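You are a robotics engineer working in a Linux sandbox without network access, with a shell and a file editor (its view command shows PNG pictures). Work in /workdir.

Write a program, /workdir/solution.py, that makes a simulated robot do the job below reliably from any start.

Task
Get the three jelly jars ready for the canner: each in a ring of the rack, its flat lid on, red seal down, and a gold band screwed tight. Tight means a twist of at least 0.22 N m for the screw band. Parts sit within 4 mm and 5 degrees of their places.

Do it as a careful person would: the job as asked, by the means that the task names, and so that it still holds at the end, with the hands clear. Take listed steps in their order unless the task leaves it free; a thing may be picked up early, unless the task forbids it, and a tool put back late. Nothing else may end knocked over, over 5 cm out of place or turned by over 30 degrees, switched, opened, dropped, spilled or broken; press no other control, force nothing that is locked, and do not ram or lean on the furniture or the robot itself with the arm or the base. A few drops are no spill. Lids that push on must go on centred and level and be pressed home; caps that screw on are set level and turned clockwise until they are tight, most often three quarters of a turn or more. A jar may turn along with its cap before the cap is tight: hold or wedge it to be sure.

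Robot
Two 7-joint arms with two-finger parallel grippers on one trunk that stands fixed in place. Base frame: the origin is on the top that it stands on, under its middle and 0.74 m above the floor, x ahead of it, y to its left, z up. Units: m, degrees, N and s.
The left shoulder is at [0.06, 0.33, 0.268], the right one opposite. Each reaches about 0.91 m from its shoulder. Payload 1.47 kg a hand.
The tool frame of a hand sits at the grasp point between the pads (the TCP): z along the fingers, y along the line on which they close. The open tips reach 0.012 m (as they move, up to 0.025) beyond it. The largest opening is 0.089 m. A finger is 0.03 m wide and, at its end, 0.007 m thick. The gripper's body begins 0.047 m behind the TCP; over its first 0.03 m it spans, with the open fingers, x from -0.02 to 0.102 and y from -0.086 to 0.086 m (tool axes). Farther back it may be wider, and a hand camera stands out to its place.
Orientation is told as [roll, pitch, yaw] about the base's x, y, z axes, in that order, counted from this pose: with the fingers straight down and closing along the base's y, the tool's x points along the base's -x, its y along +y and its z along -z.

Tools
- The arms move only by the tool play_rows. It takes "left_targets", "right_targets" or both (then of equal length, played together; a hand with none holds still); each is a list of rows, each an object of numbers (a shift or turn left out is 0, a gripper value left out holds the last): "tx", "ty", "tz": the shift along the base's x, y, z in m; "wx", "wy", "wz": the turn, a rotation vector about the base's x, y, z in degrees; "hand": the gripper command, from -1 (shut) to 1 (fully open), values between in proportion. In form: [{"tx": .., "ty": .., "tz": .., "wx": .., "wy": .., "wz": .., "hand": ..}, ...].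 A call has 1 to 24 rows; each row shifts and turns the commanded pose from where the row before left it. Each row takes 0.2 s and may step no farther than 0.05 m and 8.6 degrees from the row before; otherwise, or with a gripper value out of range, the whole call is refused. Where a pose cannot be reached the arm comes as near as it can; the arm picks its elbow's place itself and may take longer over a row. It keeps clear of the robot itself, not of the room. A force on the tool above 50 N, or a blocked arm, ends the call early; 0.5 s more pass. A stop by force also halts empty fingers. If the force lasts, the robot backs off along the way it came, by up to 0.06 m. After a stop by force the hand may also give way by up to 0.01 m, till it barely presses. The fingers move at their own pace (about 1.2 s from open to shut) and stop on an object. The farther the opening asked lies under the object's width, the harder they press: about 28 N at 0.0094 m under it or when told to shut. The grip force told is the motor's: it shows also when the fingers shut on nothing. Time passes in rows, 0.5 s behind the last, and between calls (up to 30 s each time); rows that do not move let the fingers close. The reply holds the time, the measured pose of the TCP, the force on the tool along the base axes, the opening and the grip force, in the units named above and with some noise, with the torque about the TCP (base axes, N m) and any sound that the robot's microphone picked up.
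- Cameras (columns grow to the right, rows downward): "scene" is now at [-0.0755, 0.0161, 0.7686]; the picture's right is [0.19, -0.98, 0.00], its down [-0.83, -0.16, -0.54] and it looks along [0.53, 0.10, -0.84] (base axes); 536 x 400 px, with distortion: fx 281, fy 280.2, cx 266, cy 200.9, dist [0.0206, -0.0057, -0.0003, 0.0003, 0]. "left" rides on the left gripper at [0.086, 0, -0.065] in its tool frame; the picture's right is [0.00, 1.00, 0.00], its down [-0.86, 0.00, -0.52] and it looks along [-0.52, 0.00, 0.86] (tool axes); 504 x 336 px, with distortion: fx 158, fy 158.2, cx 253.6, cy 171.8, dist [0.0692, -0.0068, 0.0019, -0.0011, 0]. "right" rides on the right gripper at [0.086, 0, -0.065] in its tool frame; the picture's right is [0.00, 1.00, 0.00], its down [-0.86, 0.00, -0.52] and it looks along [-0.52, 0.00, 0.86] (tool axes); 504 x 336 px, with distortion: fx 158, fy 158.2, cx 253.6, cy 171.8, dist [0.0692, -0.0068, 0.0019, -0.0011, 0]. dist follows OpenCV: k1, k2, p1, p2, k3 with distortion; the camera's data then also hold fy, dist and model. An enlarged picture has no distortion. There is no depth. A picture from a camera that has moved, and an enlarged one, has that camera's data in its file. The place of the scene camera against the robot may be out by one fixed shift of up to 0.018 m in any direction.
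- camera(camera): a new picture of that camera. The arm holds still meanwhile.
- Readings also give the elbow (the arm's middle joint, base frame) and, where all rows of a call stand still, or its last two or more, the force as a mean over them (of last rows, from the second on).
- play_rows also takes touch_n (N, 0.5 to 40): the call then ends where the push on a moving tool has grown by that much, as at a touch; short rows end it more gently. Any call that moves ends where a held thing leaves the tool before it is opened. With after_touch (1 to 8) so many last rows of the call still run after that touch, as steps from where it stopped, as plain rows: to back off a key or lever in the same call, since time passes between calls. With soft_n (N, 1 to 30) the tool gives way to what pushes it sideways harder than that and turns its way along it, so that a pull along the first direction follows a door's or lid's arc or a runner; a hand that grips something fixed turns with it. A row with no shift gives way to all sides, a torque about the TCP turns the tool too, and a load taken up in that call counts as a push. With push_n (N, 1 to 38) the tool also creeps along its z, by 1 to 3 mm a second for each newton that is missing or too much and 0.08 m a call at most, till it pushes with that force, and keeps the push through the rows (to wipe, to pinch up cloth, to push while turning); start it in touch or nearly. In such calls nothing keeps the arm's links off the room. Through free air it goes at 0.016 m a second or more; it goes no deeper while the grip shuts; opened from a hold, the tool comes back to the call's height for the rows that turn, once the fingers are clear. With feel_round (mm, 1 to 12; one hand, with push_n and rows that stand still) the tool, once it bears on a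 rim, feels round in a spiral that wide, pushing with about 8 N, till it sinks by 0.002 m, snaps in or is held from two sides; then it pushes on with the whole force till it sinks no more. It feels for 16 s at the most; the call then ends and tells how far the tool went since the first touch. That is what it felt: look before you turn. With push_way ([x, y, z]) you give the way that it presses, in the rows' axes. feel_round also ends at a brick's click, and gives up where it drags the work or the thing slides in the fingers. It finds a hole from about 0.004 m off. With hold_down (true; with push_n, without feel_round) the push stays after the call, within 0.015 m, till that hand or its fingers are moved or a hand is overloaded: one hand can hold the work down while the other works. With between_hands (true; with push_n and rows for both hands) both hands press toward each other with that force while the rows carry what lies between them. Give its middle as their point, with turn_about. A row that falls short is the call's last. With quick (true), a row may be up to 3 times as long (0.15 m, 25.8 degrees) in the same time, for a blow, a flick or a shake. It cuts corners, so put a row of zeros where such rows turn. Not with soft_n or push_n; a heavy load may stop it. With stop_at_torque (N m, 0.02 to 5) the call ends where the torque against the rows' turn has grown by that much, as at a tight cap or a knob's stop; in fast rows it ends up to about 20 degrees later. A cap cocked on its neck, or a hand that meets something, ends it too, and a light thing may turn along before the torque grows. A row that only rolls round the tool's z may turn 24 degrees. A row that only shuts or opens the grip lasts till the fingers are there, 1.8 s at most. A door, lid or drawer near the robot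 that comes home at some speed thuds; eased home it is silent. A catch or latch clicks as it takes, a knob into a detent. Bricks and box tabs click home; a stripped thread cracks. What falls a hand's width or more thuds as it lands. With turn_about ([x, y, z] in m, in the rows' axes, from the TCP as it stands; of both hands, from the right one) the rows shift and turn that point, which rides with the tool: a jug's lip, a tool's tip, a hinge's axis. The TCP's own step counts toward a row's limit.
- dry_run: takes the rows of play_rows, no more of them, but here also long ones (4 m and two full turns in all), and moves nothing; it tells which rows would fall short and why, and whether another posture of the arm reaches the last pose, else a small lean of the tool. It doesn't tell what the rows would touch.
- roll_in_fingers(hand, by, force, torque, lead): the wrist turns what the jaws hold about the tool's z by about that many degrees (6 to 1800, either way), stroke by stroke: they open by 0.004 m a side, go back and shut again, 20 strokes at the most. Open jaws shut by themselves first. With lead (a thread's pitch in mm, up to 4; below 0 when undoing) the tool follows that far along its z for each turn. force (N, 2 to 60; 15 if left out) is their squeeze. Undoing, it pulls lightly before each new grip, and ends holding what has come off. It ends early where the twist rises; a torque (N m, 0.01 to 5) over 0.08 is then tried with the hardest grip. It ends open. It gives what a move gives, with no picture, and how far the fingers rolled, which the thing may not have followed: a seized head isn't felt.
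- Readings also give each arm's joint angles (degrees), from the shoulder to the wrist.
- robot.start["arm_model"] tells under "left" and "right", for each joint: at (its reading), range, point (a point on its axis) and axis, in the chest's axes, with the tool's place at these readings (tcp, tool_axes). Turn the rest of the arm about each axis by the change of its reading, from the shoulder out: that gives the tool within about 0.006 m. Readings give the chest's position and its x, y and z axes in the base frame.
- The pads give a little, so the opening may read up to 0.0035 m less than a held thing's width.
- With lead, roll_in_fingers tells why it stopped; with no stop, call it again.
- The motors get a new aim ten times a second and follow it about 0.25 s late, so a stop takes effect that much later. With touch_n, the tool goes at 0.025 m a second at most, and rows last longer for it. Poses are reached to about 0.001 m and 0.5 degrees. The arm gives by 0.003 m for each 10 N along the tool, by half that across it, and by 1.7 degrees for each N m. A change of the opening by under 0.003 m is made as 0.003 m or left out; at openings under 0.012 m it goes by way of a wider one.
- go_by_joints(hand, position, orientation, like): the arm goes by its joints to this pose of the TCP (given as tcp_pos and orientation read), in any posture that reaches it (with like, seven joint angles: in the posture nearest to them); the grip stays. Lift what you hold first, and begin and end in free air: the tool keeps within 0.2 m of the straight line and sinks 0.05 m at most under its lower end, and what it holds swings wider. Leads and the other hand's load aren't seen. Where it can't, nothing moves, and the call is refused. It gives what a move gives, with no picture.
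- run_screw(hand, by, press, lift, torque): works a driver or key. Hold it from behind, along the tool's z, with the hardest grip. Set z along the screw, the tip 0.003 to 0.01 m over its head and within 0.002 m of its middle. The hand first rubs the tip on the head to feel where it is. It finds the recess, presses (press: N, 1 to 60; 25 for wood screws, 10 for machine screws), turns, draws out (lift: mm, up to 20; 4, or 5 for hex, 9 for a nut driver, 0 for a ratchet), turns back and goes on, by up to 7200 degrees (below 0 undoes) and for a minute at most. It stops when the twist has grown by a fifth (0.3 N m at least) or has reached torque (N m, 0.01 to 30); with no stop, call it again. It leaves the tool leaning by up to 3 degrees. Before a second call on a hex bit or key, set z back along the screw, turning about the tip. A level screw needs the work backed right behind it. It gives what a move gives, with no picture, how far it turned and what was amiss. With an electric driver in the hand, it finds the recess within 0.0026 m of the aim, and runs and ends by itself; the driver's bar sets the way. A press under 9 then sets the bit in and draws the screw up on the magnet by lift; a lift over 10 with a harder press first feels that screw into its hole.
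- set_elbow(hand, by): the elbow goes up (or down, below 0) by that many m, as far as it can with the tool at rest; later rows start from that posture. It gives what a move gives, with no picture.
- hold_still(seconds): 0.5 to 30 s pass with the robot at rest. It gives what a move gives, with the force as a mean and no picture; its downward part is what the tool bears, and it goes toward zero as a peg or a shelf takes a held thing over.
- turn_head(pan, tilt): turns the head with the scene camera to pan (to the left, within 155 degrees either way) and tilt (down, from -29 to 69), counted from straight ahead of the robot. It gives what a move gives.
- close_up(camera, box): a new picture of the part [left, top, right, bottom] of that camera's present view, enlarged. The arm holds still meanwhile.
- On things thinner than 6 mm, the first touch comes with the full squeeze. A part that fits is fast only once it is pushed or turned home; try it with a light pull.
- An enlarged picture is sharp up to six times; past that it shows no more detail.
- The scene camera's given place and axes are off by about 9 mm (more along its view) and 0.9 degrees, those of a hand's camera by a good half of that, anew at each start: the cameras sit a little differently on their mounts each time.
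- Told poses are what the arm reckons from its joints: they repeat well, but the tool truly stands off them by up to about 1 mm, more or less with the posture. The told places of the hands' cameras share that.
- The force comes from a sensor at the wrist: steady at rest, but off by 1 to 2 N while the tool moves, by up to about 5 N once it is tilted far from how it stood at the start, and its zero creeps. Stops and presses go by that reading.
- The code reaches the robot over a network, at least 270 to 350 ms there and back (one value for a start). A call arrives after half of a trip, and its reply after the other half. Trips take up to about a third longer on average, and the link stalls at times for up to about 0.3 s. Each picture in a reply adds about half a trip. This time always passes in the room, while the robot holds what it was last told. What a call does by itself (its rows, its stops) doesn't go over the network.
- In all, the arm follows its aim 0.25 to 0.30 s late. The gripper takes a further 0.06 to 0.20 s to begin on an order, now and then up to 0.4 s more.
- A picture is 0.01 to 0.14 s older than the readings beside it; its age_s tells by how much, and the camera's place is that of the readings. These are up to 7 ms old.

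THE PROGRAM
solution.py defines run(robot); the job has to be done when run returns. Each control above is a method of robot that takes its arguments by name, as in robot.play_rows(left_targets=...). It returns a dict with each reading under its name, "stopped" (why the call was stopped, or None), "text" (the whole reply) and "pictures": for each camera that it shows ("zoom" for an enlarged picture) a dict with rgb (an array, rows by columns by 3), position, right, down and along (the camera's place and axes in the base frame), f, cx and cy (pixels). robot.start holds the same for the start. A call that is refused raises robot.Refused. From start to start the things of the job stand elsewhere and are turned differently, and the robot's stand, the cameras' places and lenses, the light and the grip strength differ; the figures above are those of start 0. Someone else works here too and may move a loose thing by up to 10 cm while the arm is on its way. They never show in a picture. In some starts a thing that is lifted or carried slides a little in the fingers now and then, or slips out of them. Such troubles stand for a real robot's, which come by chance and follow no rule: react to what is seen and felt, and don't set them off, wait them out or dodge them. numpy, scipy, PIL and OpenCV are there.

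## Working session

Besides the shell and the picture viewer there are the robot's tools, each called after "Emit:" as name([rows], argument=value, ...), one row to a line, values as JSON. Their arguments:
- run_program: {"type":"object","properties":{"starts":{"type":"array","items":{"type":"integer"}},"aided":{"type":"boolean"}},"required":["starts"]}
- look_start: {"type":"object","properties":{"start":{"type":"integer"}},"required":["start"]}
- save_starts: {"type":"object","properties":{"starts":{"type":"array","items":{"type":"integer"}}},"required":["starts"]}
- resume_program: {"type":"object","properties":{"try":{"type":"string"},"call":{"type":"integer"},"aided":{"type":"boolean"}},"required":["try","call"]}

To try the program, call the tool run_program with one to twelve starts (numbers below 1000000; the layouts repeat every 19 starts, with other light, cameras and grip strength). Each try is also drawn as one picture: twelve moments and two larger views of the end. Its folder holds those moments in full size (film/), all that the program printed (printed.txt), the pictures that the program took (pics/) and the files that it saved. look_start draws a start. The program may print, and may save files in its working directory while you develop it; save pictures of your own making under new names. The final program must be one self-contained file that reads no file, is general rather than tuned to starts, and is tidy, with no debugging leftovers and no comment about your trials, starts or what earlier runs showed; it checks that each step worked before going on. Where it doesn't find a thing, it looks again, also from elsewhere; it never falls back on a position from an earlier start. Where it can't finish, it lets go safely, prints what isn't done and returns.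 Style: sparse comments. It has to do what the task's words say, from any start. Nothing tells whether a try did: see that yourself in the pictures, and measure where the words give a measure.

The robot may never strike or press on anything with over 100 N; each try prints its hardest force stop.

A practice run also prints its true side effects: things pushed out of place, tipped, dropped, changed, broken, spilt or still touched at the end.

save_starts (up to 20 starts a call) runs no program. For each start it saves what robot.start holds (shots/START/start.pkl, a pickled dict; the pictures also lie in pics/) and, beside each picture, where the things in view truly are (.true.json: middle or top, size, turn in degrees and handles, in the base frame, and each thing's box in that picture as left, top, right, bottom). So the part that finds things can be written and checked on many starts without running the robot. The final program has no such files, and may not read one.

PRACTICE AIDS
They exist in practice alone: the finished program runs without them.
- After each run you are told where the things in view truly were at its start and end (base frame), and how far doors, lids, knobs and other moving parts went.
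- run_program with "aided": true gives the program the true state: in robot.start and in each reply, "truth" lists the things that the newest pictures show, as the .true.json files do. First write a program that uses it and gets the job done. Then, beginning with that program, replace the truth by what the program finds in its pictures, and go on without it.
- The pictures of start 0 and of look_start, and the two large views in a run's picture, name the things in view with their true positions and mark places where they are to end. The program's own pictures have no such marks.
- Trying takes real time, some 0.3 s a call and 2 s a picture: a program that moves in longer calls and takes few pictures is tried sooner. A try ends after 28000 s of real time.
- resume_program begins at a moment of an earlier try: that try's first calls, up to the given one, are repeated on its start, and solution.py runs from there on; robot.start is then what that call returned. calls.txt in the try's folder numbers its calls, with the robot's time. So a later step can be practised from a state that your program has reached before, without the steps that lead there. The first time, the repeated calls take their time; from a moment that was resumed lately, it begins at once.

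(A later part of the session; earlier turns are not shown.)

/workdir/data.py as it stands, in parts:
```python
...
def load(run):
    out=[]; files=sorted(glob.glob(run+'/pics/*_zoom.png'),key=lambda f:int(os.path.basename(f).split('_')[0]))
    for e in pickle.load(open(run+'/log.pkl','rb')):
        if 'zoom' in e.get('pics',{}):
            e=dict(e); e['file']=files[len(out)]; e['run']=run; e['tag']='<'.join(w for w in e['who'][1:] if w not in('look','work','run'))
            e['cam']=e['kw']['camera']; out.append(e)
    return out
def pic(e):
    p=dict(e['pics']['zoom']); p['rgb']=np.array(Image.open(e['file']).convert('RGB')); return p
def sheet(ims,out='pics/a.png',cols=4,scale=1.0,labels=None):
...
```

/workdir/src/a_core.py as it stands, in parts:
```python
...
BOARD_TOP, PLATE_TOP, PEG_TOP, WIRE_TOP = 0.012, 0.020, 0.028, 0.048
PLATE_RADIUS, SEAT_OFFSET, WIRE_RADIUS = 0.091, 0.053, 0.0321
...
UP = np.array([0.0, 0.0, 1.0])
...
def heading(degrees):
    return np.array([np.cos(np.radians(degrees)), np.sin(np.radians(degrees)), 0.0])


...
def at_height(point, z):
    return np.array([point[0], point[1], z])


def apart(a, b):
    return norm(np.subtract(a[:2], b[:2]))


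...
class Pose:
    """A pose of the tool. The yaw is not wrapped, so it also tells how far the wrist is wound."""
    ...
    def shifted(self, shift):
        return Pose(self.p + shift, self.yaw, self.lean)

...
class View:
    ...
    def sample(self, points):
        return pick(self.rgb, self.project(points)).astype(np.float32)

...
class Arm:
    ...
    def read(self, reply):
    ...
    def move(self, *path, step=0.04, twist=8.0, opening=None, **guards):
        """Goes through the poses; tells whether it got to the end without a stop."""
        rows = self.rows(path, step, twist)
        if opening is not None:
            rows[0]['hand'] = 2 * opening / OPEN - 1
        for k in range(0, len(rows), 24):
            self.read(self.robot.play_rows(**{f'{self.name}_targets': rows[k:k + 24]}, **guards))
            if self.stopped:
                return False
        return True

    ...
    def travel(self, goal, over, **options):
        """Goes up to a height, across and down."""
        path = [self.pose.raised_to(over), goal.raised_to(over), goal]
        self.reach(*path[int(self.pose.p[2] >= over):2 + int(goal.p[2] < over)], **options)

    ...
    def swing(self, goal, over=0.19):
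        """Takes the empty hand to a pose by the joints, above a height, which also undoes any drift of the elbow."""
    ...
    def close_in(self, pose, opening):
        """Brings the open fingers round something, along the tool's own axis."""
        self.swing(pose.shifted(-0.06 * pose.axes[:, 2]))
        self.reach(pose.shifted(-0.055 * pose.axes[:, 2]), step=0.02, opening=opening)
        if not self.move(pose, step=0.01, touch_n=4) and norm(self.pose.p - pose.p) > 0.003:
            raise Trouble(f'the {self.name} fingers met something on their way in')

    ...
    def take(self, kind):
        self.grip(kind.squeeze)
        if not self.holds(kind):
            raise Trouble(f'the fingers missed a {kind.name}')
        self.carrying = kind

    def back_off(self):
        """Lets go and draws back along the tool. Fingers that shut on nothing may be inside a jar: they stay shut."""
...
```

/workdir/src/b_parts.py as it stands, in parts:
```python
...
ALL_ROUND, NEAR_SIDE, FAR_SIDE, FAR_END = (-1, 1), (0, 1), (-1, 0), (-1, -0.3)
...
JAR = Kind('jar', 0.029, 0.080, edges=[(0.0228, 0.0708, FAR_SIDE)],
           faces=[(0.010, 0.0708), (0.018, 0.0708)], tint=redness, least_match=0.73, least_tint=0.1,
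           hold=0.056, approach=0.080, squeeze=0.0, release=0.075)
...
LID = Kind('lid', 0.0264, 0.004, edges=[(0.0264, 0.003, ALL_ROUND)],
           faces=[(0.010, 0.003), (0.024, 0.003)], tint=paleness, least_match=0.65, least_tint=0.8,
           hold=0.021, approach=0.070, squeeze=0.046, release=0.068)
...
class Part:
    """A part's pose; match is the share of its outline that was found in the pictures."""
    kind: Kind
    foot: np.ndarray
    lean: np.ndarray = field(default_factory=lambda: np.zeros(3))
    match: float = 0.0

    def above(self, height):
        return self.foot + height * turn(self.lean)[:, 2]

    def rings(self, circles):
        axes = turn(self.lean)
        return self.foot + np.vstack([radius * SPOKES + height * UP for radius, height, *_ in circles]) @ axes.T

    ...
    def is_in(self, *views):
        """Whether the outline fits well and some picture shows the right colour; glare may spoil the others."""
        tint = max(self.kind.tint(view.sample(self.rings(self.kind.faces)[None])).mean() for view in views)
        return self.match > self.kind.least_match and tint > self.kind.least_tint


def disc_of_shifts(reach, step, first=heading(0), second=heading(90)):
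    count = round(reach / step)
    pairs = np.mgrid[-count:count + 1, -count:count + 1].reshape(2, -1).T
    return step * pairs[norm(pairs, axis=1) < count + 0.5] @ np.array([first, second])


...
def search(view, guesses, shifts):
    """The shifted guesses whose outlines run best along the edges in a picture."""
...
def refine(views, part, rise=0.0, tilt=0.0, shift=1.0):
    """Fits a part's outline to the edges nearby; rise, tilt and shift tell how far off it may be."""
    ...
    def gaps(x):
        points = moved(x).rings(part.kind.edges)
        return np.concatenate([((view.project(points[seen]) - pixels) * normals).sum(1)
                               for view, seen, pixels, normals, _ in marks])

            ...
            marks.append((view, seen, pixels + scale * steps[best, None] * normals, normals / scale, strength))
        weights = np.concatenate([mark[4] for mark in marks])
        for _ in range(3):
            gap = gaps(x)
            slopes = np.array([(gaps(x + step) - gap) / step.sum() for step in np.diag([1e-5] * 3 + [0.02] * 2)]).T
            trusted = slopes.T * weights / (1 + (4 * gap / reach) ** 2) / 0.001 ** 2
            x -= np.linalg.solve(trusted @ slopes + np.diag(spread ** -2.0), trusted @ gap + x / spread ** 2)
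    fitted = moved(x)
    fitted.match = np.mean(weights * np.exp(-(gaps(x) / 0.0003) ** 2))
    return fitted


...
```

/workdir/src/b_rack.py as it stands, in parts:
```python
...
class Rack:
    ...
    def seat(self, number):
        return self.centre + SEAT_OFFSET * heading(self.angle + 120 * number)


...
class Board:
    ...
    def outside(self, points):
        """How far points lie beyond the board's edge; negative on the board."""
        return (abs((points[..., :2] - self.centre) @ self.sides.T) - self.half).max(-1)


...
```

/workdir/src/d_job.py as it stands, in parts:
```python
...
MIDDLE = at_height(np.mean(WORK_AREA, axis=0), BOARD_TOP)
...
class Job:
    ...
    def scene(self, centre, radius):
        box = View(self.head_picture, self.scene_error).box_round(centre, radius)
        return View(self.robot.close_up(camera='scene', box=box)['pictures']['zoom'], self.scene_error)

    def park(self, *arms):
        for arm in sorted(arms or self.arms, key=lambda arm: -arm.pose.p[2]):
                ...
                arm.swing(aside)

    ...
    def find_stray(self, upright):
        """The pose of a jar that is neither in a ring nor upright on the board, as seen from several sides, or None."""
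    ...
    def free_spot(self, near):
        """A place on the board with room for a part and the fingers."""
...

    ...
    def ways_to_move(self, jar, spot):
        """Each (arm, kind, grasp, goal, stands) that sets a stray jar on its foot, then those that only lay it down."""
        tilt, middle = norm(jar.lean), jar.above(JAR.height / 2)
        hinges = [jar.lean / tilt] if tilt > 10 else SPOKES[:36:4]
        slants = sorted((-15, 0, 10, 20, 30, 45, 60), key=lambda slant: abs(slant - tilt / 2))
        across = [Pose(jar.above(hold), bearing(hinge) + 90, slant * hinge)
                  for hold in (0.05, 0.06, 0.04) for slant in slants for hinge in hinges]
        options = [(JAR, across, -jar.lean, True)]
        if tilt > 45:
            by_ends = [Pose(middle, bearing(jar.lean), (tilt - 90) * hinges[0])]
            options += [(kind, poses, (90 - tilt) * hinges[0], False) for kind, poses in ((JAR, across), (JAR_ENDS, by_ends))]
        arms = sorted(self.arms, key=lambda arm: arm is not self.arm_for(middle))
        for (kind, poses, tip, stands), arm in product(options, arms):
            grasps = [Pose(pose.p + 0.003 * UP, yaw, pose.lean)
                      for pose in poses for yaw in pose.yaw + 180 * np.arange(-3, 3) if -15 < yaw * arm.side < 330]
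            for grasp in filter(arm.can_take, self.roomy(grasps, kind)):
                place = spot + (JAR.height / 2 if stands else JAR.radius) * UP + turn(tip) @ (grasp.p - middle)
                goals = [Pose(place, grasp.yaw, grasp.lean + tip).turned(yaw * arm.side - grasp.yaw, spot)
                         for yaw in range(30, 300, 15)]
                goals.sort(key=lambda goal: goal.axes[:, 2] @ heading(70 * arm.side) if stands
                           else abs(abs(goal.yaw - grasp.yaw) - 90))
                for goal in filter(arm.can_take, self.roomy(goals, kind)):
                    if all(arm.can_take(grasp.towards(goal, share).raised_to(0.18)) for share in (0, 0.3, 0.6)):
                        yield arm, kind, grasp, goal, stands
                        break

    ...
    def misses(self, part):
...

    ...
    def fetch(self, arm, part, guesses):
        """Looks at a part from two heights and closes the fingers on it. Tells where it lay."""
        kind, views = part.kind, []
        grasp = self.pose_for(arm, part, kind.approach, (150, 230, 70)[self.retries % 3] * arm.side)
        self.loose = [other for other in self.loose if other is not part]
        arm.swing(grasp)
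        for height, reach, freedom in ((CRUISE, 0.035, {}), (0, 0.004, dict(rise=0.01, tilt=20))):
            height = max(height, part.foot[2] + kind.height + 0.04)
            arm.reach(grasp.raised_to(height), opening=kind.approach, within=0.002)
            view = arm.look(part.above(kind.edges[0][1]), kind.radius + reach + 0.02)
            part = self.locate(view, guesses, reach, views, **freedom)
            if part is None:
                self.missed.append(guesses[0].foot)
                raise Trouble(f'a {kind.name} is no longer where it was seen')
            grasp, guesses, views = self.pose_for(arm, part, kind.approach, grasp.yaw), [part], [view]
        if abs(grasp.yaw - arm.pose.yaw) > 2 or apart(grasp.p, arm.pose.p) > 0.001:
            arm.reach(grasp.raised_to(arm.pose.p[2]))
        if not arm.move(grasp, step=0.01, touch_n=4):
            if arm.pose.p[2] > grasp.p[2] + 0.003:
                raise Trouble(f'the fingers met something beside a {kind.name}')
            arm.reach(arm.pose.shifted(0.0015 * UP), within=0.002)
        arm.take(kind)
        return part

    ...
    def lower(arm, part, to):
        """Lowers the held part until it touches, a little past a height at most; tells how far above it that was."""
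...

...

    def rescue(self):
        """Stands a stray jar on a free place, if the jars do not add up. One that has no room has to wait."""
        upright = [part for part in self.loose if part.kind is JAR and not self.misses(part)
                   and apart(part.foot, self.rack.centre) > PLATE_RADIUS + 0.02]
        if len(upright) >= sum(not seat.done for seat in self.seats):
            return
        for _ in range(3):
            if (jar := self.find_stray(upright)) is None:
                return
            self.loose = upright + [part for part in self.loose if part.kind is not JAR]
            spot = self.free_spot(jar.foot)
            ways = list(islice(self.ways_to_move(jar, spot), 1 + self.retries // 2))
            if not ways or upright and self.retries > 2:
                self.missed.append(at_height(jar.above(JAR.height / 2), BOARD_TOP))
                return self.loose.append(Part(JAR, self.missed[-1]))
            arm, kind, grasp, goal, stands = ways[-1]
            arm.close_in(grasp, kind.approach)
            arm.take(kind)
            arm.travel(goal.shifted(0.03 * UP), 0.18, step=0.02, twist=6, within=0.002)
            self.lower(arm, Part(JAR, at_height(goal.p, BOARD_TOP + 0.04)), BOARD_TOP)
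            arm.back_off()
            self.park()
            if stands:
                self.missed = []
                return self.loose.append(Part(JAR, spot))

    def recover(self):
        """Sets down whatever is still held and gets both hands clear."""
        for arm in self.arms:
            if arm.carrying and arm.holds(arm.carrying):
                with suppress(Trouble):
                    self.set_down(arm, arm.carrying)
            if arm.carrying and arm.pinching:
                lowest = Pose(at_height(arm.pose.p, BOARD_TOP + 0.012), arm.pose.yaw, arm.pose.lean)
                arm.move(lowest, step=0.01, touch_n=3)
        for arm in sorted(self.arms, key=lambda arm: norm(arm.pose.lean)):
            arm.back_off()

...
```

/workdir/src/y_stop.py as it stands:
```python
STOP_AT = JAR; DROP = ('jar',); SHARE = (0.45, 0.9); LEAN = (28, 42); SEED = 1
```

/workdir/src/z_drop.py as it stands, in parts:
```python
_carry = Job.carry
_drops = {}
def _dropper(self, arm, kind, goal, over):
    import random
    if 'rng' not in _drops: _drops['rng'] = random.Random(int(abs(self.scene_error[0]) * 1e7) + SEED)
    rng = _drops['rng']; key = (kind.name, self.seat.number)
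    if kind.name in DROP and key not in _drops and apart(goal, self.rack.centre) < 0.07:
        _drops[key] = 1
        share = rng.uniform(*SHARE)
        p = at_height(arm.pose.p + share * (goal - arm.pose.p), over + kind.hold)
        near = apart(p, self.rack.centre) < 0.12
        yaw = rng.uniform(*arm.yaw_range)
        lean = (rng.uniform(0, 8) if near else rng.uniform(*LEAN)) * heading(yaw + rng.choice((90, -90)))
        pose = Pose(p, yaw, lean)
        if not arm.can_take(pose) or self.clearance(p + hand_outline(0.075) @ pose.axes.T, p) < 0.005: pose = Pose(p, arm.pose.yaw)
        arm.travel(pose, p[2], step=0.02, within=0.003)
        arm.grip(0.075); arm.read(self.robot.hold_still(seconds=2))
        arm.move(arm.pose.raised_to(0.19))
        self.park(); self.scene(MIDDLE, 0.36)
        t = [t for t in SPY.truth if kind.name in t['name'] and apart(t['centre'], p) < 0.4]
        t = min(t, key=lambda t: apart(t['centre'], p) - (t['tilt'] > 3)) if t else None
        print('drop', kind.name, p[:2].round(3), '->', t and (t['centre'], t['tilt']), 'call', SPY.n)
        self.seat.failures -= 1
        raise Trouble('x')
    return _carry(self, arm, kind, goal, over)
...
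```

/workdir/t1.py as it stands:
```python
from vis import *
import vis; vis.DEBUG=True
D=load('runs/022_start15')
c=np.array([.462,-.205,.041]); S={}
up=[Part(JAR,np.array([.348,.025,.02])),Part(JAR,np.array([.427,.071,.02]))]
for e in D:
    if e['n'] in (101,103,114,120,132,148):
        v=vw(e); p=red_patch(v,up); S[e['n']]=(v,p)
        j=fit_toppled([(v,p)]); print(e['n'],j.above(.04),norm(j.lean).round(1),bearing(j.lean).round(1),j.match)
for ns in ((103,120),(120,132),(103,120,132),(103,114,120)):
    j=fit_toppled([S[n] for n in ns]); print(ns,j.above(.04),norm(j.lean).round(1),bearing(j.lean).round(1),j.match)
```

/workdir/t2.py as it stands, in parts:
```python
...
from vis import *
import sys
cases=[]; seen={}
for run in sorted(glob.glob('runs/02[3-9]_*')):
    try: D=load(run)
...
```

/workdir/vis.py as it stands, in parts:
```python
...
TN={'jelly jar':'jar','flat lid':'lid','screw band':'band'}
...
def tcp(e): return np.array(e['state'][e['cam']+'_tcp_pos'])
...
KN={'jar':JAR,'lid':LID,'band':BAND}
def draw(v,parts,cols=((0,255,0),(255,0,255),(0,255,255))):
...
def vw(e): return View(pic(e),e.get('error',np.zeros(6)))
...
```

View /workdir/pics/a.png

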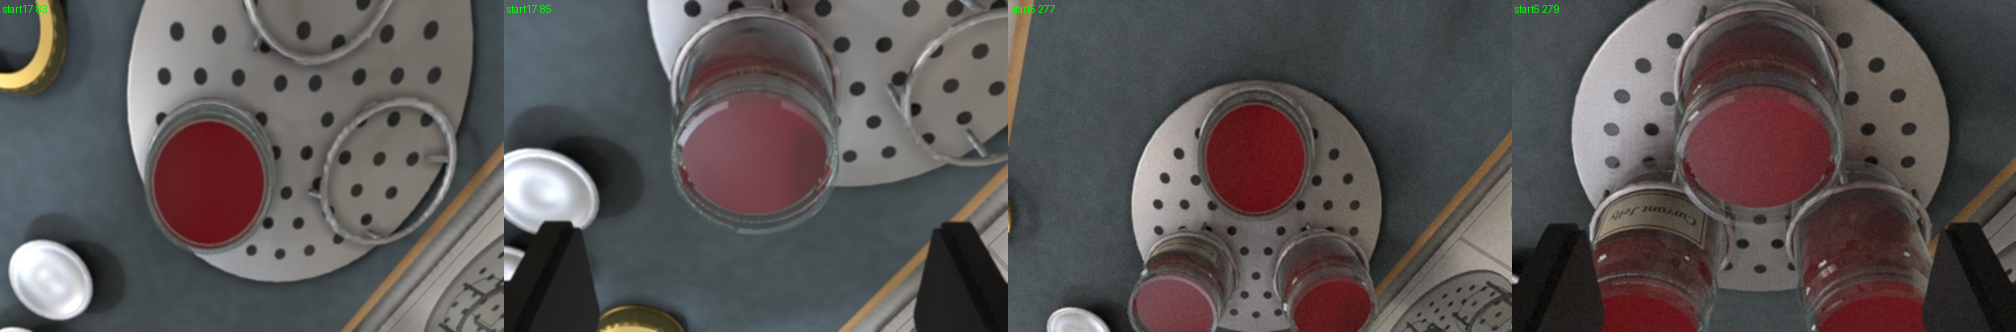

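```bash
cd /workdir; cat > t.py <<'E'
from vis import *
ims=[]
for run,a,b,p in (('runs/026_start17',83,85,[.4272,.0708,.0183]),('runs/026_start5',277,279,[.4261,-.0199,.0182])):
    D={e['n']:e for e in load(run)}
    v1,v2=vw(D[a]),vw(D[b]); p=Part(JAR,np.array(p))
    for q in search(v2,[p],disc_of_shifts(0.003,0.001)):
        f=refine([v1,v2],q,0.01,0)
        print(q.foot,round(q.match,2),f.foot,f.match,[JAR.tint(v.sample(f.rings(JAR.faces)[None])).mean() for v in (v1,v2)], [refine([v],f,0.0,0,1e-6).match for v in (v1,v2)])
    f=refine([v1,v2],p,0.01,0); print('direct',f.foot,f.match)
    ims+=[draw(v2,[f])]
sheet(ims,cols=2,scale=1.9)
E
python3 t.py
```

```text
[0.4262 0.0728 0.0183] 0.73 [0.4272 0.0713 0.0212] 0.7223744256541381 [np.float32(0.827857), np.float32(0.28632867)] [np.float64(0.7109327170917088), np.float64(0.7512290946335813)]
[0.4242 0.0718 0.0183] 0.47 [0.4265 0.0712 0.0214] 0.7181269217194728 [np.float32(0.83198667), np.float32(0.2893733)] [np.float64(0.68075814183871), np.float64(0.7327403582174233)]
direct [0.4272 0.0709 0.0202] 0.8014273949775539
[ 0.4251 -0.0189  0.0182] 0.79 [ 0.4259 -0.0198  0.0203] 0.7217669414303116 [np.float32(0.87900627), np.float32(0.4785402)] [np.float64(0.7183624120943255), np.float64(0.6922636298249211)]
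[ 0.4231 -0.0199  0.0182] 0.47 [ 0.424  -0.0199  0.0195] 0.6116965285980861 [np.float32(0.88329166), np.float32(0.48979554)] [np.float64(0.6011836065457493), np.float64(0.5939229592053566)]
direct [ 0.4259 -0.02    0.0203] 0.6582776385485795
```

View /workdir/pics/a.png

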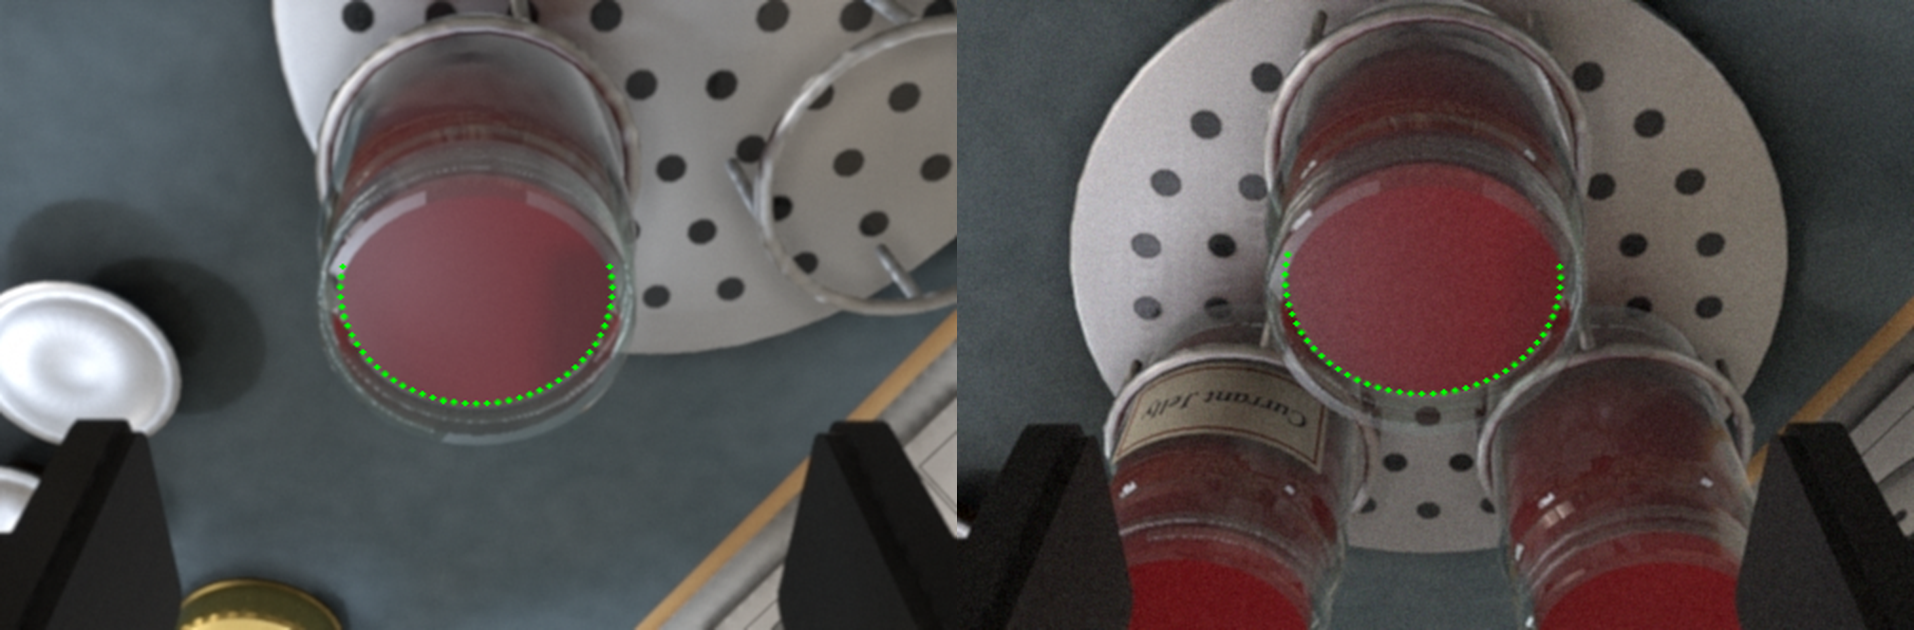

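```bash
cd /workdir; python3 - <<'E'
s=open('src/b_parts.py').read()
s=s.replace("""    fitted.match = np.mean(weights * np.exp(-(gaps(x) / 0.0003) ** 2))
""","""    found = np.split(weights * np.exp(-(gaps(x) / 0.0003) ** 2), np.cumsum([len(mark[4]) for mark in marks[:-1]], dtype=int))
    fitted.match = min(map(np.mean, found))
""")
open('src/b_parts.py','w').write(s)
E
cat > t.py <<'E'
from vis import *
from multiprocessing import Pool
def best(v2,v1,p,reach,tilt):
    F=[refine([v1,v2],q,0.01,0 if p.kind is JAR else tilt) for q in search(v2,[p],disc_of_shifts(reach,0.001))]
    return max([f.match for f in F],default=0)
def do(run):
    out=[]; D=load(run); rng=np.random.default_rng(0)
    for a,b in zip(D,D[1:]):
        w=a['tag'].split('<')[0]
        if w in('fetch','inspect') and a['tag']==b['tag'] and b['n']-a['n']<=4 and tcp(b)[2]<tcp(a)[2]-0.01 and a['cam']==b['cam']:
            T=[t for t in b['truth'] if t['name'] in TN and apart(t['centre'],tcp(b))<0.012]
            if not T: continue
            t=max(T,key=lambda t:(t['name']=='screw band',t['centre'][2])); k=KN[TN[t['name']]]
            if t['tilt']>5: continue
            v1,v2=vw(a),vw(b); g=Part(k,np.array(t['centre'])-k.height/2*UP)
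            F=[refine([v1],q,0.003,0 if k is JAR else 3) for q in search(v1,[g],disc_of_shifts(0.006,0.001))]
            if not F: continue
            p=max(F,key=lambda f:f.match)
            m=best(v2,v1,p,0.003,10)
            neg=[]
            for d in (0.008,0.015,0.04,0.07):
                v3=vw(b); v3.position=v3.position+d*heading(rng.uniform(0,360)); neg.append(best(v3,v1,p,0.004,10))
            out.append((k.name,w,p.match,m,max(neg),run,b['n']))
    return out
with Pool(2) as P: R=sum(P.map(do,sorted(glob.glob('runs/022_*')+glob.glob('runs/026_*')+glob.glob('runs/024_*'))),[])
for k in KN:
    for w in ('fetch','inspect'):
        A=np.array([r[2:5] for r in R if r[:2]==(k,w)])
        print(k,w,len(A),'single',np.sort(A[:,0])[:4].round(2),'joint',np.sort(A[:,1])[:5].round(2),'false',np.sort(A[:,2])[-5:].round(2))
E
time python3 t.py
```

```text
jar fetch 51 single [0.69 0.87 0.87 0.89] joint [0.78 0.82 0.82 0.83 0.84] false [0.62 0.63 0.66 0.66 0.69]
jar inspect 50 single [0.92 0.93 0.94 0.94] joint [0.65 0.69 0.7  0.71 0.71] false [0.6  0.61 0.63 0.65 0.69]
lid fetch 18 single [0.92 0.93 0.93 0.94] joint [0.74 0.8  0.85 0.87 0.87] false [0.55 0.55 0.58 0.6  0.63]
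lid inspect 36 single [0.71 0.72 0.73 0.74] joint [0.69 0.72 0.73 0.73 0.75] false [0.54 0.55 0.58 0.58 0.58]
band fetch 18 single [0.84 0.85 0.87 0.88] joint [0.77 0.77 0.79 0.81 0.85] false [0.43 0.43 0.49 0.52 0.52]
band inspect 54 single [0.86 0.87 0.87 0.88] joint [0.7  0.73 0.74 0.75 0.76] false [0.51 0.51 0.56 0.58 0.62]
real	0m26.671s
user	0m51.400s
sys	0m0.838s
```

```bash
cd /workdir; python3 - <<'E'
s=open('t.py').read()
s=s.replace("            if t['tilt']>5: continue\n","            if t['tilt']>5 or k is not JAR: continue\n")
s=s.replace("def best(v2,v1,p,reach,tilt):","import sys\nJAR.edges=[(float(sys.argv[1]),0.0708,FAR_SIDE)]\ndef best(v2,v1,p,reach,tilt):")
s=s.replace("    return max([f.match for f in F],default=0)","    global LAST; LAST=max(F,key=lambda f:f.match) if F else None\n    return max([f.match for f in F],default=0)")
s=s.replace("            neg=[]\n","            neg=[]; dz=LAST.foot[2]-g.foot[2]\n").replace("run,b['n']))","dz))").replace("for k in KN:","for k in ['jar']:")
s=s.replace("'false',","'median',np.median(A[:,1]).round(2),'dz',np.mean([r[5] for r in R if r[:2]==(k,w)]).round(4),'false',")
open('t1.py','w').write(s)
E
for r in 0.0224 0.0226 0.0228; do echo $r; python3 t1.py $r; done
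```

```text
0.0224
jar fetch 51 single [0.8  0.83 0.83 0.85] joint [0.73 0.81 0.82 0.87 0.87] median 0.92 dz 0.0018 false [0.62 0.62 0.62 0.67 0.77]
jar inspect 50 single [0.93 0.94 0.94 0.94] joint [0.63 0.64 0.65 0.67 0.69] median 0.85 dz 0.0017 false [0.61 0.61 0.62 0.62 0.72]
0.0226
jar fetch 51 single [0.81 0.86 0.87 0.88] joint [0.71 0.81 0.84 0.85 0.86] median 0.91 dz 0.001 false [0.62 0.63 0.64 0.66 0.73]
jar inspect 50 single [0.93 0.93 0.94 0.95] joint [0.59 0.64 0.69 0.73 0.74] median 0.87 dz 0.001 false [0.59 0.6  0.6  0.66 0.76]
0.0228
jar fetch 51 single [0.69 0.87 0.87 0.89] joint [0.78 0.82 0.82 0.83 0.84] median 0.9 dz 0.0001 false [0.62 0.63 0.66 0.66 0.69]
jar inspect 50 single [0.92 0.93 0.94 0.94] joint [0.65 0.69 0.7  0.71 0.71] median 0.81 dz 0.0004 false [0.59 0.6  0.61 0.65 0.69]
```

```bash
cd /workdir; python3 - <<'E'
s=open('src/b_parts.py').read()
s=s.replace("""        \"\"\"Whether the outline fits well and some picture shows the right colour; glare may spoil the others.\"\"\"
        tint = max(self.kind.tint(view.sample(self.rings(self.kind.faces)[None])).mean() for view in views)
        return self.match > self.kind.least_match and tint > self.kind.least_tint
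""","""        \"\"\"Whether the outline fits and some picture shows the right colour; glare may spoil the others.\"\"\"
        tint = max(self.kind.tint(view.sample(self.rings(self.kind.faces)[None])).mean() for view in views)
        return self.match > (self.kind.least_match if len(views) == 1 else 0.55) and tint > self.kind.least_tint
""")
s=s.replace("match is the share of its outline that was found in the pictures.","match is the share of its outline that was found in each picture.")
open('src/b_parts.py','w').write(s)
s=open('src/d_job.py').read()
def cut(s,a,b,new):
    i=s.index(a); j=s.index(b,i); return s[:i]+new+s[j:]
s=cut(s,"    def rescue(self):","    def recover(",'''    def move_stray(self, arm, kind, grasp, goal):
        arm.close_in(grasp, kind.approach)
        arm.take(kind)
        arm.travel(goal.shifted(0.03 * UP), 0.18, step=0.02, twist=6, within=0.002)
        self.lower(arm, Part(JAR, at_height(goal.p, BOARD_TOP + 0.04)), BOARD_TOP)
        arm.back_off()
        self.park()

    def rescue(self):
        """Stands a stray jar on a free place, if the jars do not add up. One that has no room waits for the others."""
        upright = [part for part in self.loose if part.kind is JAR and not self.misses(part)
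                   and apart(part.foot, self.rack.centre) > PLATE_RADIUS + 0.02]
        if len(upright) >= sum(not seat.done for seat in self.seats):
            return
        for _ in range(3):
            if (jar := self.find_stray(upright)) is None:
                return
            self.loose = upright + [part for part in self.loose if part.kind is not JAR]
            spot = self.free_spot(jar.foot)
            ways = list(islice(self.ways_to_move(jar, spot), 0 if upright and self.retries > 2 else 1 + self.retries // 2))
            if ways:
                stands, *way = ways[-1]
                self.move_stray(*way)
            else:
                stands, spot = False, at_height(jar.above(JAR.height / 2), BOARD_TOP)
            self.loose.append(Part(JAR, spot))
            self.missed = [] if stands else [spot]
            if stands or not ways:
                return

''')
s=s.replace("yield arm, kind, grasp, goal, stands","yield stands, arm, kind, grasp, goal")
s=s.replace("Each (arm, kind, grasp, goal, stands) that sets","Each (stands, arm, kind, grasp, goal) that sets")
open('src/d_job.py','w').write(s)
s=open('src/z_drop.py').read()
s=s.replace("""        t = [t for t in SPY.truth if kind.name in t['name'] and apart(t['centre'], p) < 0.4]
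        t = min(t, key=lambda t: apart(t['centre'], p) - (t['tilt'] > 3)) if t else None
""","""        t = [t for t in SPY.truth if kind.name in t['name'] and all(norm(np.subtract(t['centre'], u['centre'])) > 0.004 for u in _drops['before'])]
        t = t[0] if t else None
""")
s=s.replace("_carry = Job.carry","""_survey = Job.survey
def _wsurvey(self):
    _survey(self); self.scene(MIDDLE, 0.36); _drops['before'] = SPY.truth
Job.survey = _wsurvey
_carry = Job.carry""")
open('src/z_drop.py','w').write(s)
E
echo "STOP_AT = BAND; DROP = ('lid','band'); SHARE = (0.0, 0.85); LEAN = (0, 10); SEED = 1" > src/y_stop.py
./build.sh a_core.py b_parts.py b_rack.py b_toppled.py d_job.py y_stop.py z_dbg.py z_stop.py z_drop.py
```

```text
(no output)
```

Emit:
run_program(starts=[3,8,12], aided=true)

```text
start 3: the program ran to its end; ended at 636 s after 364 calls; force stops 0; side effects: none; picture: runs/027_start3/film.png
truly, at the start (base frame, m): jelly jar middle [0.36, -0.135, 0.052], turned 78.0 degrees; flat lid middle [0.485, 0.175, 0.03], turned 90.0 degrees; jelly jar middle [0.291, -0.252, 0.052], turned 115.0 degrees; flat lid middle [0.485, 0.243, 0.03], turned 90.0 degrees; jelly jar middle [0.455, -0.231, 0.052], turned -51.0 degrees; flat lid middle [0.485, 0.311, 0.03], turned 90.0 degrees; screw band middle [0.585, 0.038, 0.018], turned 111.0 degrees; screw band middle [0.385, 0.243, 0.02], turned 90.0 degrees; screw band middle [0.396, 0.373, 0.015], turned 27.0 degrees; canning rack middle [0.4, 0.025, 0.03], turned 90.0 degrees; leaflet middle [0.159, 0.039, 0.133], turned 89.0 degrees; parts board middle [0.43, 0.025, 0.014], turned 90.0 degrees
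truly, at the end (base frame, m): jelly jar middle [0.427, 0.071, 0.06], turned 78.0 degrees; flat lid middle [0.511, 0.044, 0.018], turned -122.0 degrees; jelly jar middle [0.428, -0.02, 0.06], turned 46.0 degrees; flat lid middle [0.428, -0.02, 0.1], turned -41.0 degrees; jelly jar middle [0.349, 0.025, 0.06], turned -51.0 degrees; flat lid middle [0.349, 0.025, 0.1], turned -153.0 degrees; screw band middle [0.585, 0.038, 0.018], turned 111.0 degrees; screw band middle [0.385, 0.243, 0.02], turned 90.0 degrees; screw band middle [0.396, 0.373, 0.015], turned 27.0 degrees; parts board middle [0.43, 0.025, 0.014], turned 90.0 degrees; canning rack middle [0.4, 0.025, 0.03], turned 90.0 degrees; leaflet middle [0.159, 0.039, 0.133], turned 89.0 degrees
drop lid [0.441 0.023] -> ([0.511, 0.044, 0.018], 171) call 122
Setback: x.
drop lid [0.417 0.169] -> ([0.418, 0.167, 0.014], 0) call 175
Setback: x.
Setback: no loose lid can be found.
Setback: a lid is no longer where it was seen.
Setback: a lid is no longer where it was seen.
Setback: a lid is no longer where it was seen.
Setback: no loose lid can be found.
Setback: a lid is no longer where it was seen.
GIVE UP

start 8: the program ran to its end; ended at 357 s after 216 calls; force stops 0; side effects: none; picture: runs/027_start8/film.png
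truly, at the start (base frame, m): jelly jar middle [0.533, -0.08, 0.052], turned 92.0 degrees; flat lid middle [0.485, 0.175, 0.03], turned 90.0 degrees; jelly jar middle [0.392, -0.274, 0.052], turned 145.0 degrees; flat lid middle [0.485, 0.243, 0.03], turned 90.0 degrees; jelly jar middle [0.432, -0.118, 0.052], turned -5.0 degrees; flat lid middle [0.485, 0.311, 0.03], turned 90.0 degrees; screw band middle [0.385, 0.175, 0.02], turned 90.0 degrees; screw band middle [0.382, 0.406, 0.008], turned -137.0 degrees; screw band middle [0.303, 0.319, 0.02], turned -3.0 degrees; canning rack middle [0.4, 0.025, 0.03], turned 90.0 degrees; parts board middle [0.43, 0.025, 0.014], turned 90.0 degrees; leaflet middle [0.162, 0.028, 0.133], turned 90.0 degrees
truly, at the end (base frame, m): jelly jar middle [0.428, 0.071, 0.06], turned 92.0 degrees; flat lid middle [0.438, 0.152, 0.014], turned -139.0 degrees; jelly jar middle [0.428, -0.022, 0.06], turned 66.0 degrees; flat lid middle [0.485, 0.243, 0.03], turned 90.0 degrees; jelly jar middle [0.347, 0.023, 0.06], turned -8.0 degrees; flat lid middle [0.485, 0.311, 0.03], turned 90.0 degrees; screw band middle [0.385, 0.175, 0.02], turned 90.0 degrees; screw band middle [0.382, 0.406, 0.008], turned -137.0 degrees; screw band middle [0.303, 0.319, 0.02], turned -3.0 degrees; canning rack middle [0.4, 0.025, 0.03], turned 90.0 degrees; parts board middle [0.43, 0.025, 0.014], turned 90.0 degrees; leaflet middle [0.162, 0.028, 0.133], turned 90.0 degrees
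drop lid [0.474 0.138] -> ([0.438, 0.152, 0.014], 0) call 128
Setback: x.
Setback: the fingers met something beside a lid.
Setback: the fingers met something beside a lid.
Setback: the fingers met something beside a lid.
Setback: the fingers met something beside a lid.
Setback: the fingers met something beside a lid.
GIVE UP

start 12: the program ran to its end; ended at 731 s after 407 calls; force stops 0; side effects: none; picture: runs/027_start12/film.png
truly, at the start (base frame, m): jelly jar middle [0.36, -0.135, 0.052], turned 78.0 degrees; flat lid middle [0.485, 0.175, 0.03], turned 90.0 degrees; jelly jar middle [0.294, -0.248, 0.052], turned 158.0 degrees; flat lid middle [0.485, 0.243, 0.03], turned 90.0 degrees; jelly jar middle [0.527, -0.248, 0.052], turned -25.0 degrees; flat lid middle [0.485, 0.311, 0.03], turned 90.0 degrees; screw band middle [0.574, 0.033, 0.02], turned 119.0 degrees; screw band middle [0.383, 0.389, 0.008], turned -83.0 degrees; screw band middle [0.385, 0.311, 0.02], turned 90.0 degrees; canning rack middle [0.4, 0.025, 0.03], turned 90.0 degrees; parts board middle [0.43, 0.025, 0.014], turned 90.0 degrees; leaflet middle [0.162, 0.036, 0.133], turned 90.0 degrees
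truly, at the end (base frame, m): jelly jar middle [0.427, 0.072, 0.06], turned 78.0 degrees; flat lid middle [0.428, -0.021, 0.1], turned -77.0 degrees; jelly jar middle [0.349, 0.025, 0.06], turned 158.0 degrees; flat lid middle [0.384, 0.127, 0.019], turned -170.0 degrees; jelly jar middle [0.428, -0.021, 0.06], turned -105.0 degrees; flat lid middle [0.348, 0.025, 0.1], turned 39.0 degrees; screw band middle [0.574, 0.033, 0.02], turned 119.0 degrees; screw band middle [0.383, 0.389, 0.008], turned -83.0 degrees; screw band middle [0.385, 0.311, 0.02], turned 90.0 degrees; canning rack middle [0.4, 0.025, 0.03], turned 90.0 degrees; parts board middle [0.43, 0.025, 0.014], turned 90.0 degrees; leaflet middle [0.162, 0.036, 0.133], turned 90.0 degrees
drop lid [0.47  0.125] -> ([0.469, 0.124, 0.014], 0) call 123
Setback: x.
drop lid [0.401 0.109] -> ([0.384, 0.125, 0.019], 168) call 175
Setback: x.
Setback: a lid is no longer where it was seen.
Setback: no loose lid can be found.
Setback: no loose lid can be found.
Setback: no loose lid can be found.
Setback: a lid is no longer where it was seen.
Setback: no loose lid can be found.
GIVE UP
```

```bash
cd /workdir; r=runs/027_start8; n=$(grep -n "fetch TROUBLE" $r/trace.txt | head -1 | cut -d: -f1); sed -n "$((n-16)),$((n))p" $r/trace.txt | sed 's/ q\[[^]]*\]//; s/play_rows //; s/, /,/g' | cut -c1-220; for r in runs/027_start3 runs/027_start12; do grep -B3 -A4 "take<fetch" $r/trace.txt | grep -B4 -A3 "lid \[[0-9., ]*0.014\]" | sed 's/ q\[[^]]*\]//; s/play_rows //; s/, /,/g' | cut -c1-170 | head -6; done; python3 - <<'E'
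from vis import *
ims=[];lab=[]
D=[e for e in load('runs/027_start8') if 'fetch' in e['tag'] and e['n']>130][:2]
D+=[e for e in load('runs/027_start3') if 'views_from_head' in e['tag'] and e['n']>122][:1]
D+=[e for e in load('runs/027_start12') if 'views_from_head' in e['tag'] and e['n']>175][:1]
for e in D: ims.append(pic(e)['rgb']); lab.append(f"{e['run'][9:]} {e['n']}")
sheet(ims,cols=4,scale=1.0,labels=lab)
E
```

```text
137 move<reach<swing<fetch {} t231.5 l [0.4276,-0.0195,0.1907] [0.0,0.1,-179.9] F[-0.3,-0.2,-0.5] T[0.03,-0.03,0.01] w0.0752 g0.0  
        jar [0.428,-0.022,0.06] y66.0 t0
138 go_by_joints swing<fetch<serve<step  t233.4 l [0.4294,0.1485,0.1898] [0.2,0.0,-120.0] F[-0.7,-0.5,-0.2] T[0.06,-0.09,-0.01] w0.0752 g0.0  
        lid [0.438,0.152,0.014] y-139.0 t0
139 move<reach<fetch<serve {} t235.0 l [0.4295,0.1485,0.1598] [-0.3,0.0,-120.1] F[-0.3,-0.1,-0.3] T[0.01,-0.03,0.01] w0.0699 g0.1  
        lid [0.438,0.152,0.014] y-139.0 t0
140 close_up look<fetch<serve<step 
   # locate -> <lid [439.1,153.0,11.9] lean[0.1,0.3] m0.93>
   # pose_for left -> <pose [439.1,153.0,34.9] yaw120 lean[0.0,0.0]>
141 move<reach<fetch<serve {} t240.1 l [0.4389,0.1534,0.0563] [0.1,-0.2,120.1] F[-0.2,-0.1,-0.3] T[0.02,-0.03,0.01] w0.0699 g0.0  
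        lid [0.438,0.152,0.014] y-139.0 t0
142 close_up look<fetch<serve<step 
   # locate -> <lid [438.8,153.0,12.1] lean[0.5,0.6] m0.80>
   # pose_for left -> <pose [438.9,152.9,35.1] yaw120 lean[0.0,0.0]>
143 move<fetch<serve<step {'touch_n': 4} t242.3 l [0.4388,0.1533,0.0466] [0.1,-0.2,120.2] F[-1.3,0.0,0.8] T[0.02,-0.03,0.03] w0.0699 g0.0 stopped in row 3 (left hand): the force on the tool changed by as much as was aske
        lid [0.438,0.152,0.014] y-139.0 t0
   # fetch TROUBLE the fingers met something beside a lid
        lid [0.418,0.169,0.116] y163.0 t2
--
   # pose_for left -> <pose [419.3,167.8,35.1] yaw135 lean[0.0,0.0]>
190 move<fetch<serve<step {'touch_n': 4} t316.6 l [0.4192,0.1679,0.0346] [0.1,-0.2,135.1] F[0.1,-0.2,-0.4] T[0.04,0.03,-0.01] w0.0695 g0.2  
        lid [0.418,0.167,0.014] y167.0 t0
191 grip<take<fetch<serve {} t318.8 l [0.4193,0.1679,0.0348] [0.0,-0.1,135.1] F[0.0,0.0,-0.4] T[0.0,-0.01,-0.01] w0.052 g16.7  
        lid [0.468,0.124,0.116] y30.0 t6
--
   # pose_for left -> <pose [468.2,123.6,34.5] yaw240 lean[0.0,0.0]>
138 move<fetch<serve<step {'touch_n': 4} t229.3 l [0.4681,0.1227,0.0345] [-0.1,-0.1,-119.9] F[0.4,0.1,0.2] T[-0.02,0.04,0.01] w0.0701 g0.0  
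        lid [0.469,0.124,0.014] y39.0 t0
139 grip<take<fetch<serve {} t231.5 l [0.4684,0.1227,0.0355] [0.2,0.2,-120.0] F[0.2,-0.1,0.5] T[0.01,0.04,0.01] w0.0528 g17.7  
```

View /workdir/pics/a.png

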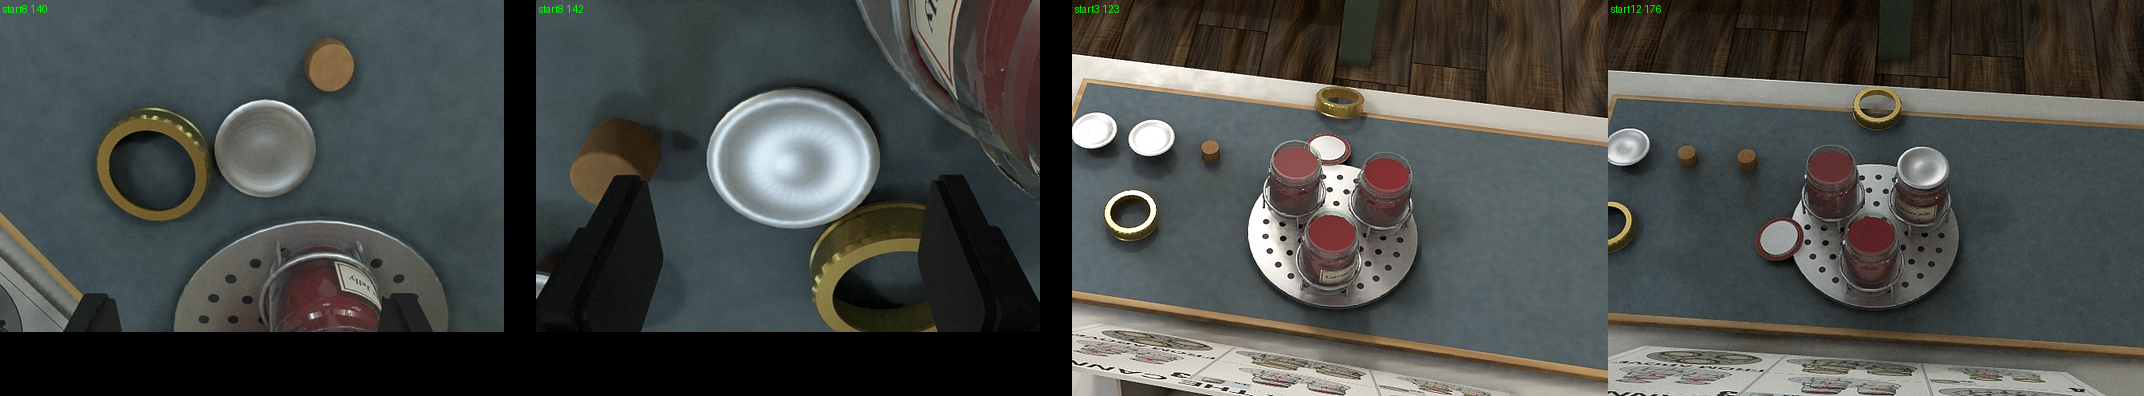

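```bash
cd /workdir; cat > events.py <<'E'
import pickle,glob,numpy as np,re,sys
from collections import Counter
lifts=Counter()
for r in sorted(glob.glob('runs/0*')):
    try: T=open(r+'/trace.txt').read()
    except Exception: continue
    last=None; ev=[]
    for l in T.split('\n'):
        m=re.match(r'\s+# fetch \w+ -> <(\w+)',l)
        if m: last=m.group(1); lifts[last]+=1
        if re.match(r'^\d+ .*held thing left',l): ev.append('SLIP '+str(last)+' '+re.search(r' t([\d.]+)',l).group(1))
        m=re.match(r'\s+# fetch TROUBLE a (\w+) is no longer',l)
        if m and '024' not in r and '025' not in r and '027' not in r: ev.append('gone '+m.group(1))
    if ev: print(r[5:],ev[:6])
print(lifts)
E
python3 events.py; ls runs | wc -l
```

```text
016_start3 ['SLIP None 139.1']
017_start9 ['gone jar', 'gone jar', 'gone jar', 'gone jar', 'gone jar', 'gone jar']
018_start9 ['gone jar', 'gone jar']
020_start10 ['SLIP jar 109.9']
022_start15 ['gone jar', 'SLIP jar 173.7', 'gone jar', 'gone jar', 'gone jar', 'gone jar']
022_start7 ['gone jar']
025_start1 ['SLIP jar 112.3']
025_start17 ['SLIP jar 63.1']
025_start2 ['SLIP jar 646.4']
026_start17 ['SLIP jar 473.6']
026_start5 ['gone jar', 'SLIP jar 419.8', 'gone jar']
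Counter({'jar': 115, 'lid': 55, 'band': 53})
55
```

```bash
cd /workdir; python3 - <<'E'
s=open('src/d_job.py').read()
s=s.replace("""        self.loose = [other for other in self.loose if other is not part]
        arm.swing(grasp)
""","""        self.loose = [other for other in self.loose if other is not part]
        self.missed.append(part.foot)
        arm.swing(grasp)
""")
s=s.replace("""                self.missed.append(guesses[0].foot)
""","")
s=s.replace("""        arm.take(kind)
        return part
""","""        arm.take(kind)
        self.missed.pop()
        return part
""")
open('src/d_job.py','w').write(s)
s=open('src/z_drop.py').read()
s=s.replace("""        arm.travel(pose, p[2], step=0.02, within=0.003)
""","""        if kind is LID:
            for _ in range(200):
                q = arm.pose.p + rng.uniform(0.05, 0.11) * heading(rng.uniform(0, 360))
                if (self.board.outside(q) > -0.02 or _ > 100) and q[0] < 0.6 and q[1] < 0.42 and all(apart(q, o.foot) > 0.07 for o in self.loose) and apart(q, self.rack.centre) > 0.13 and all(apart(q, o) > 0.045 for o in self.pegs): break
            pose = Pose(at_height(q, p[2]), arm.pose.yaw); p = pose.p
        arm.travel(pose, p[2], step=0.02, within=0.003)
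        if kind is LID: arm.move(Pose(at_height(p, 0.018), pose.yaw), step=0.01, touch_n=2)
""")
open('src/z_drop.py','w').write(s)
E
./build.sh a_core.py b_parts.py b_rack.py b_toppled.py d_job.py y_stop.py z_dbg.py z_stop.py z_drop.py
```

```text
(no output)
```

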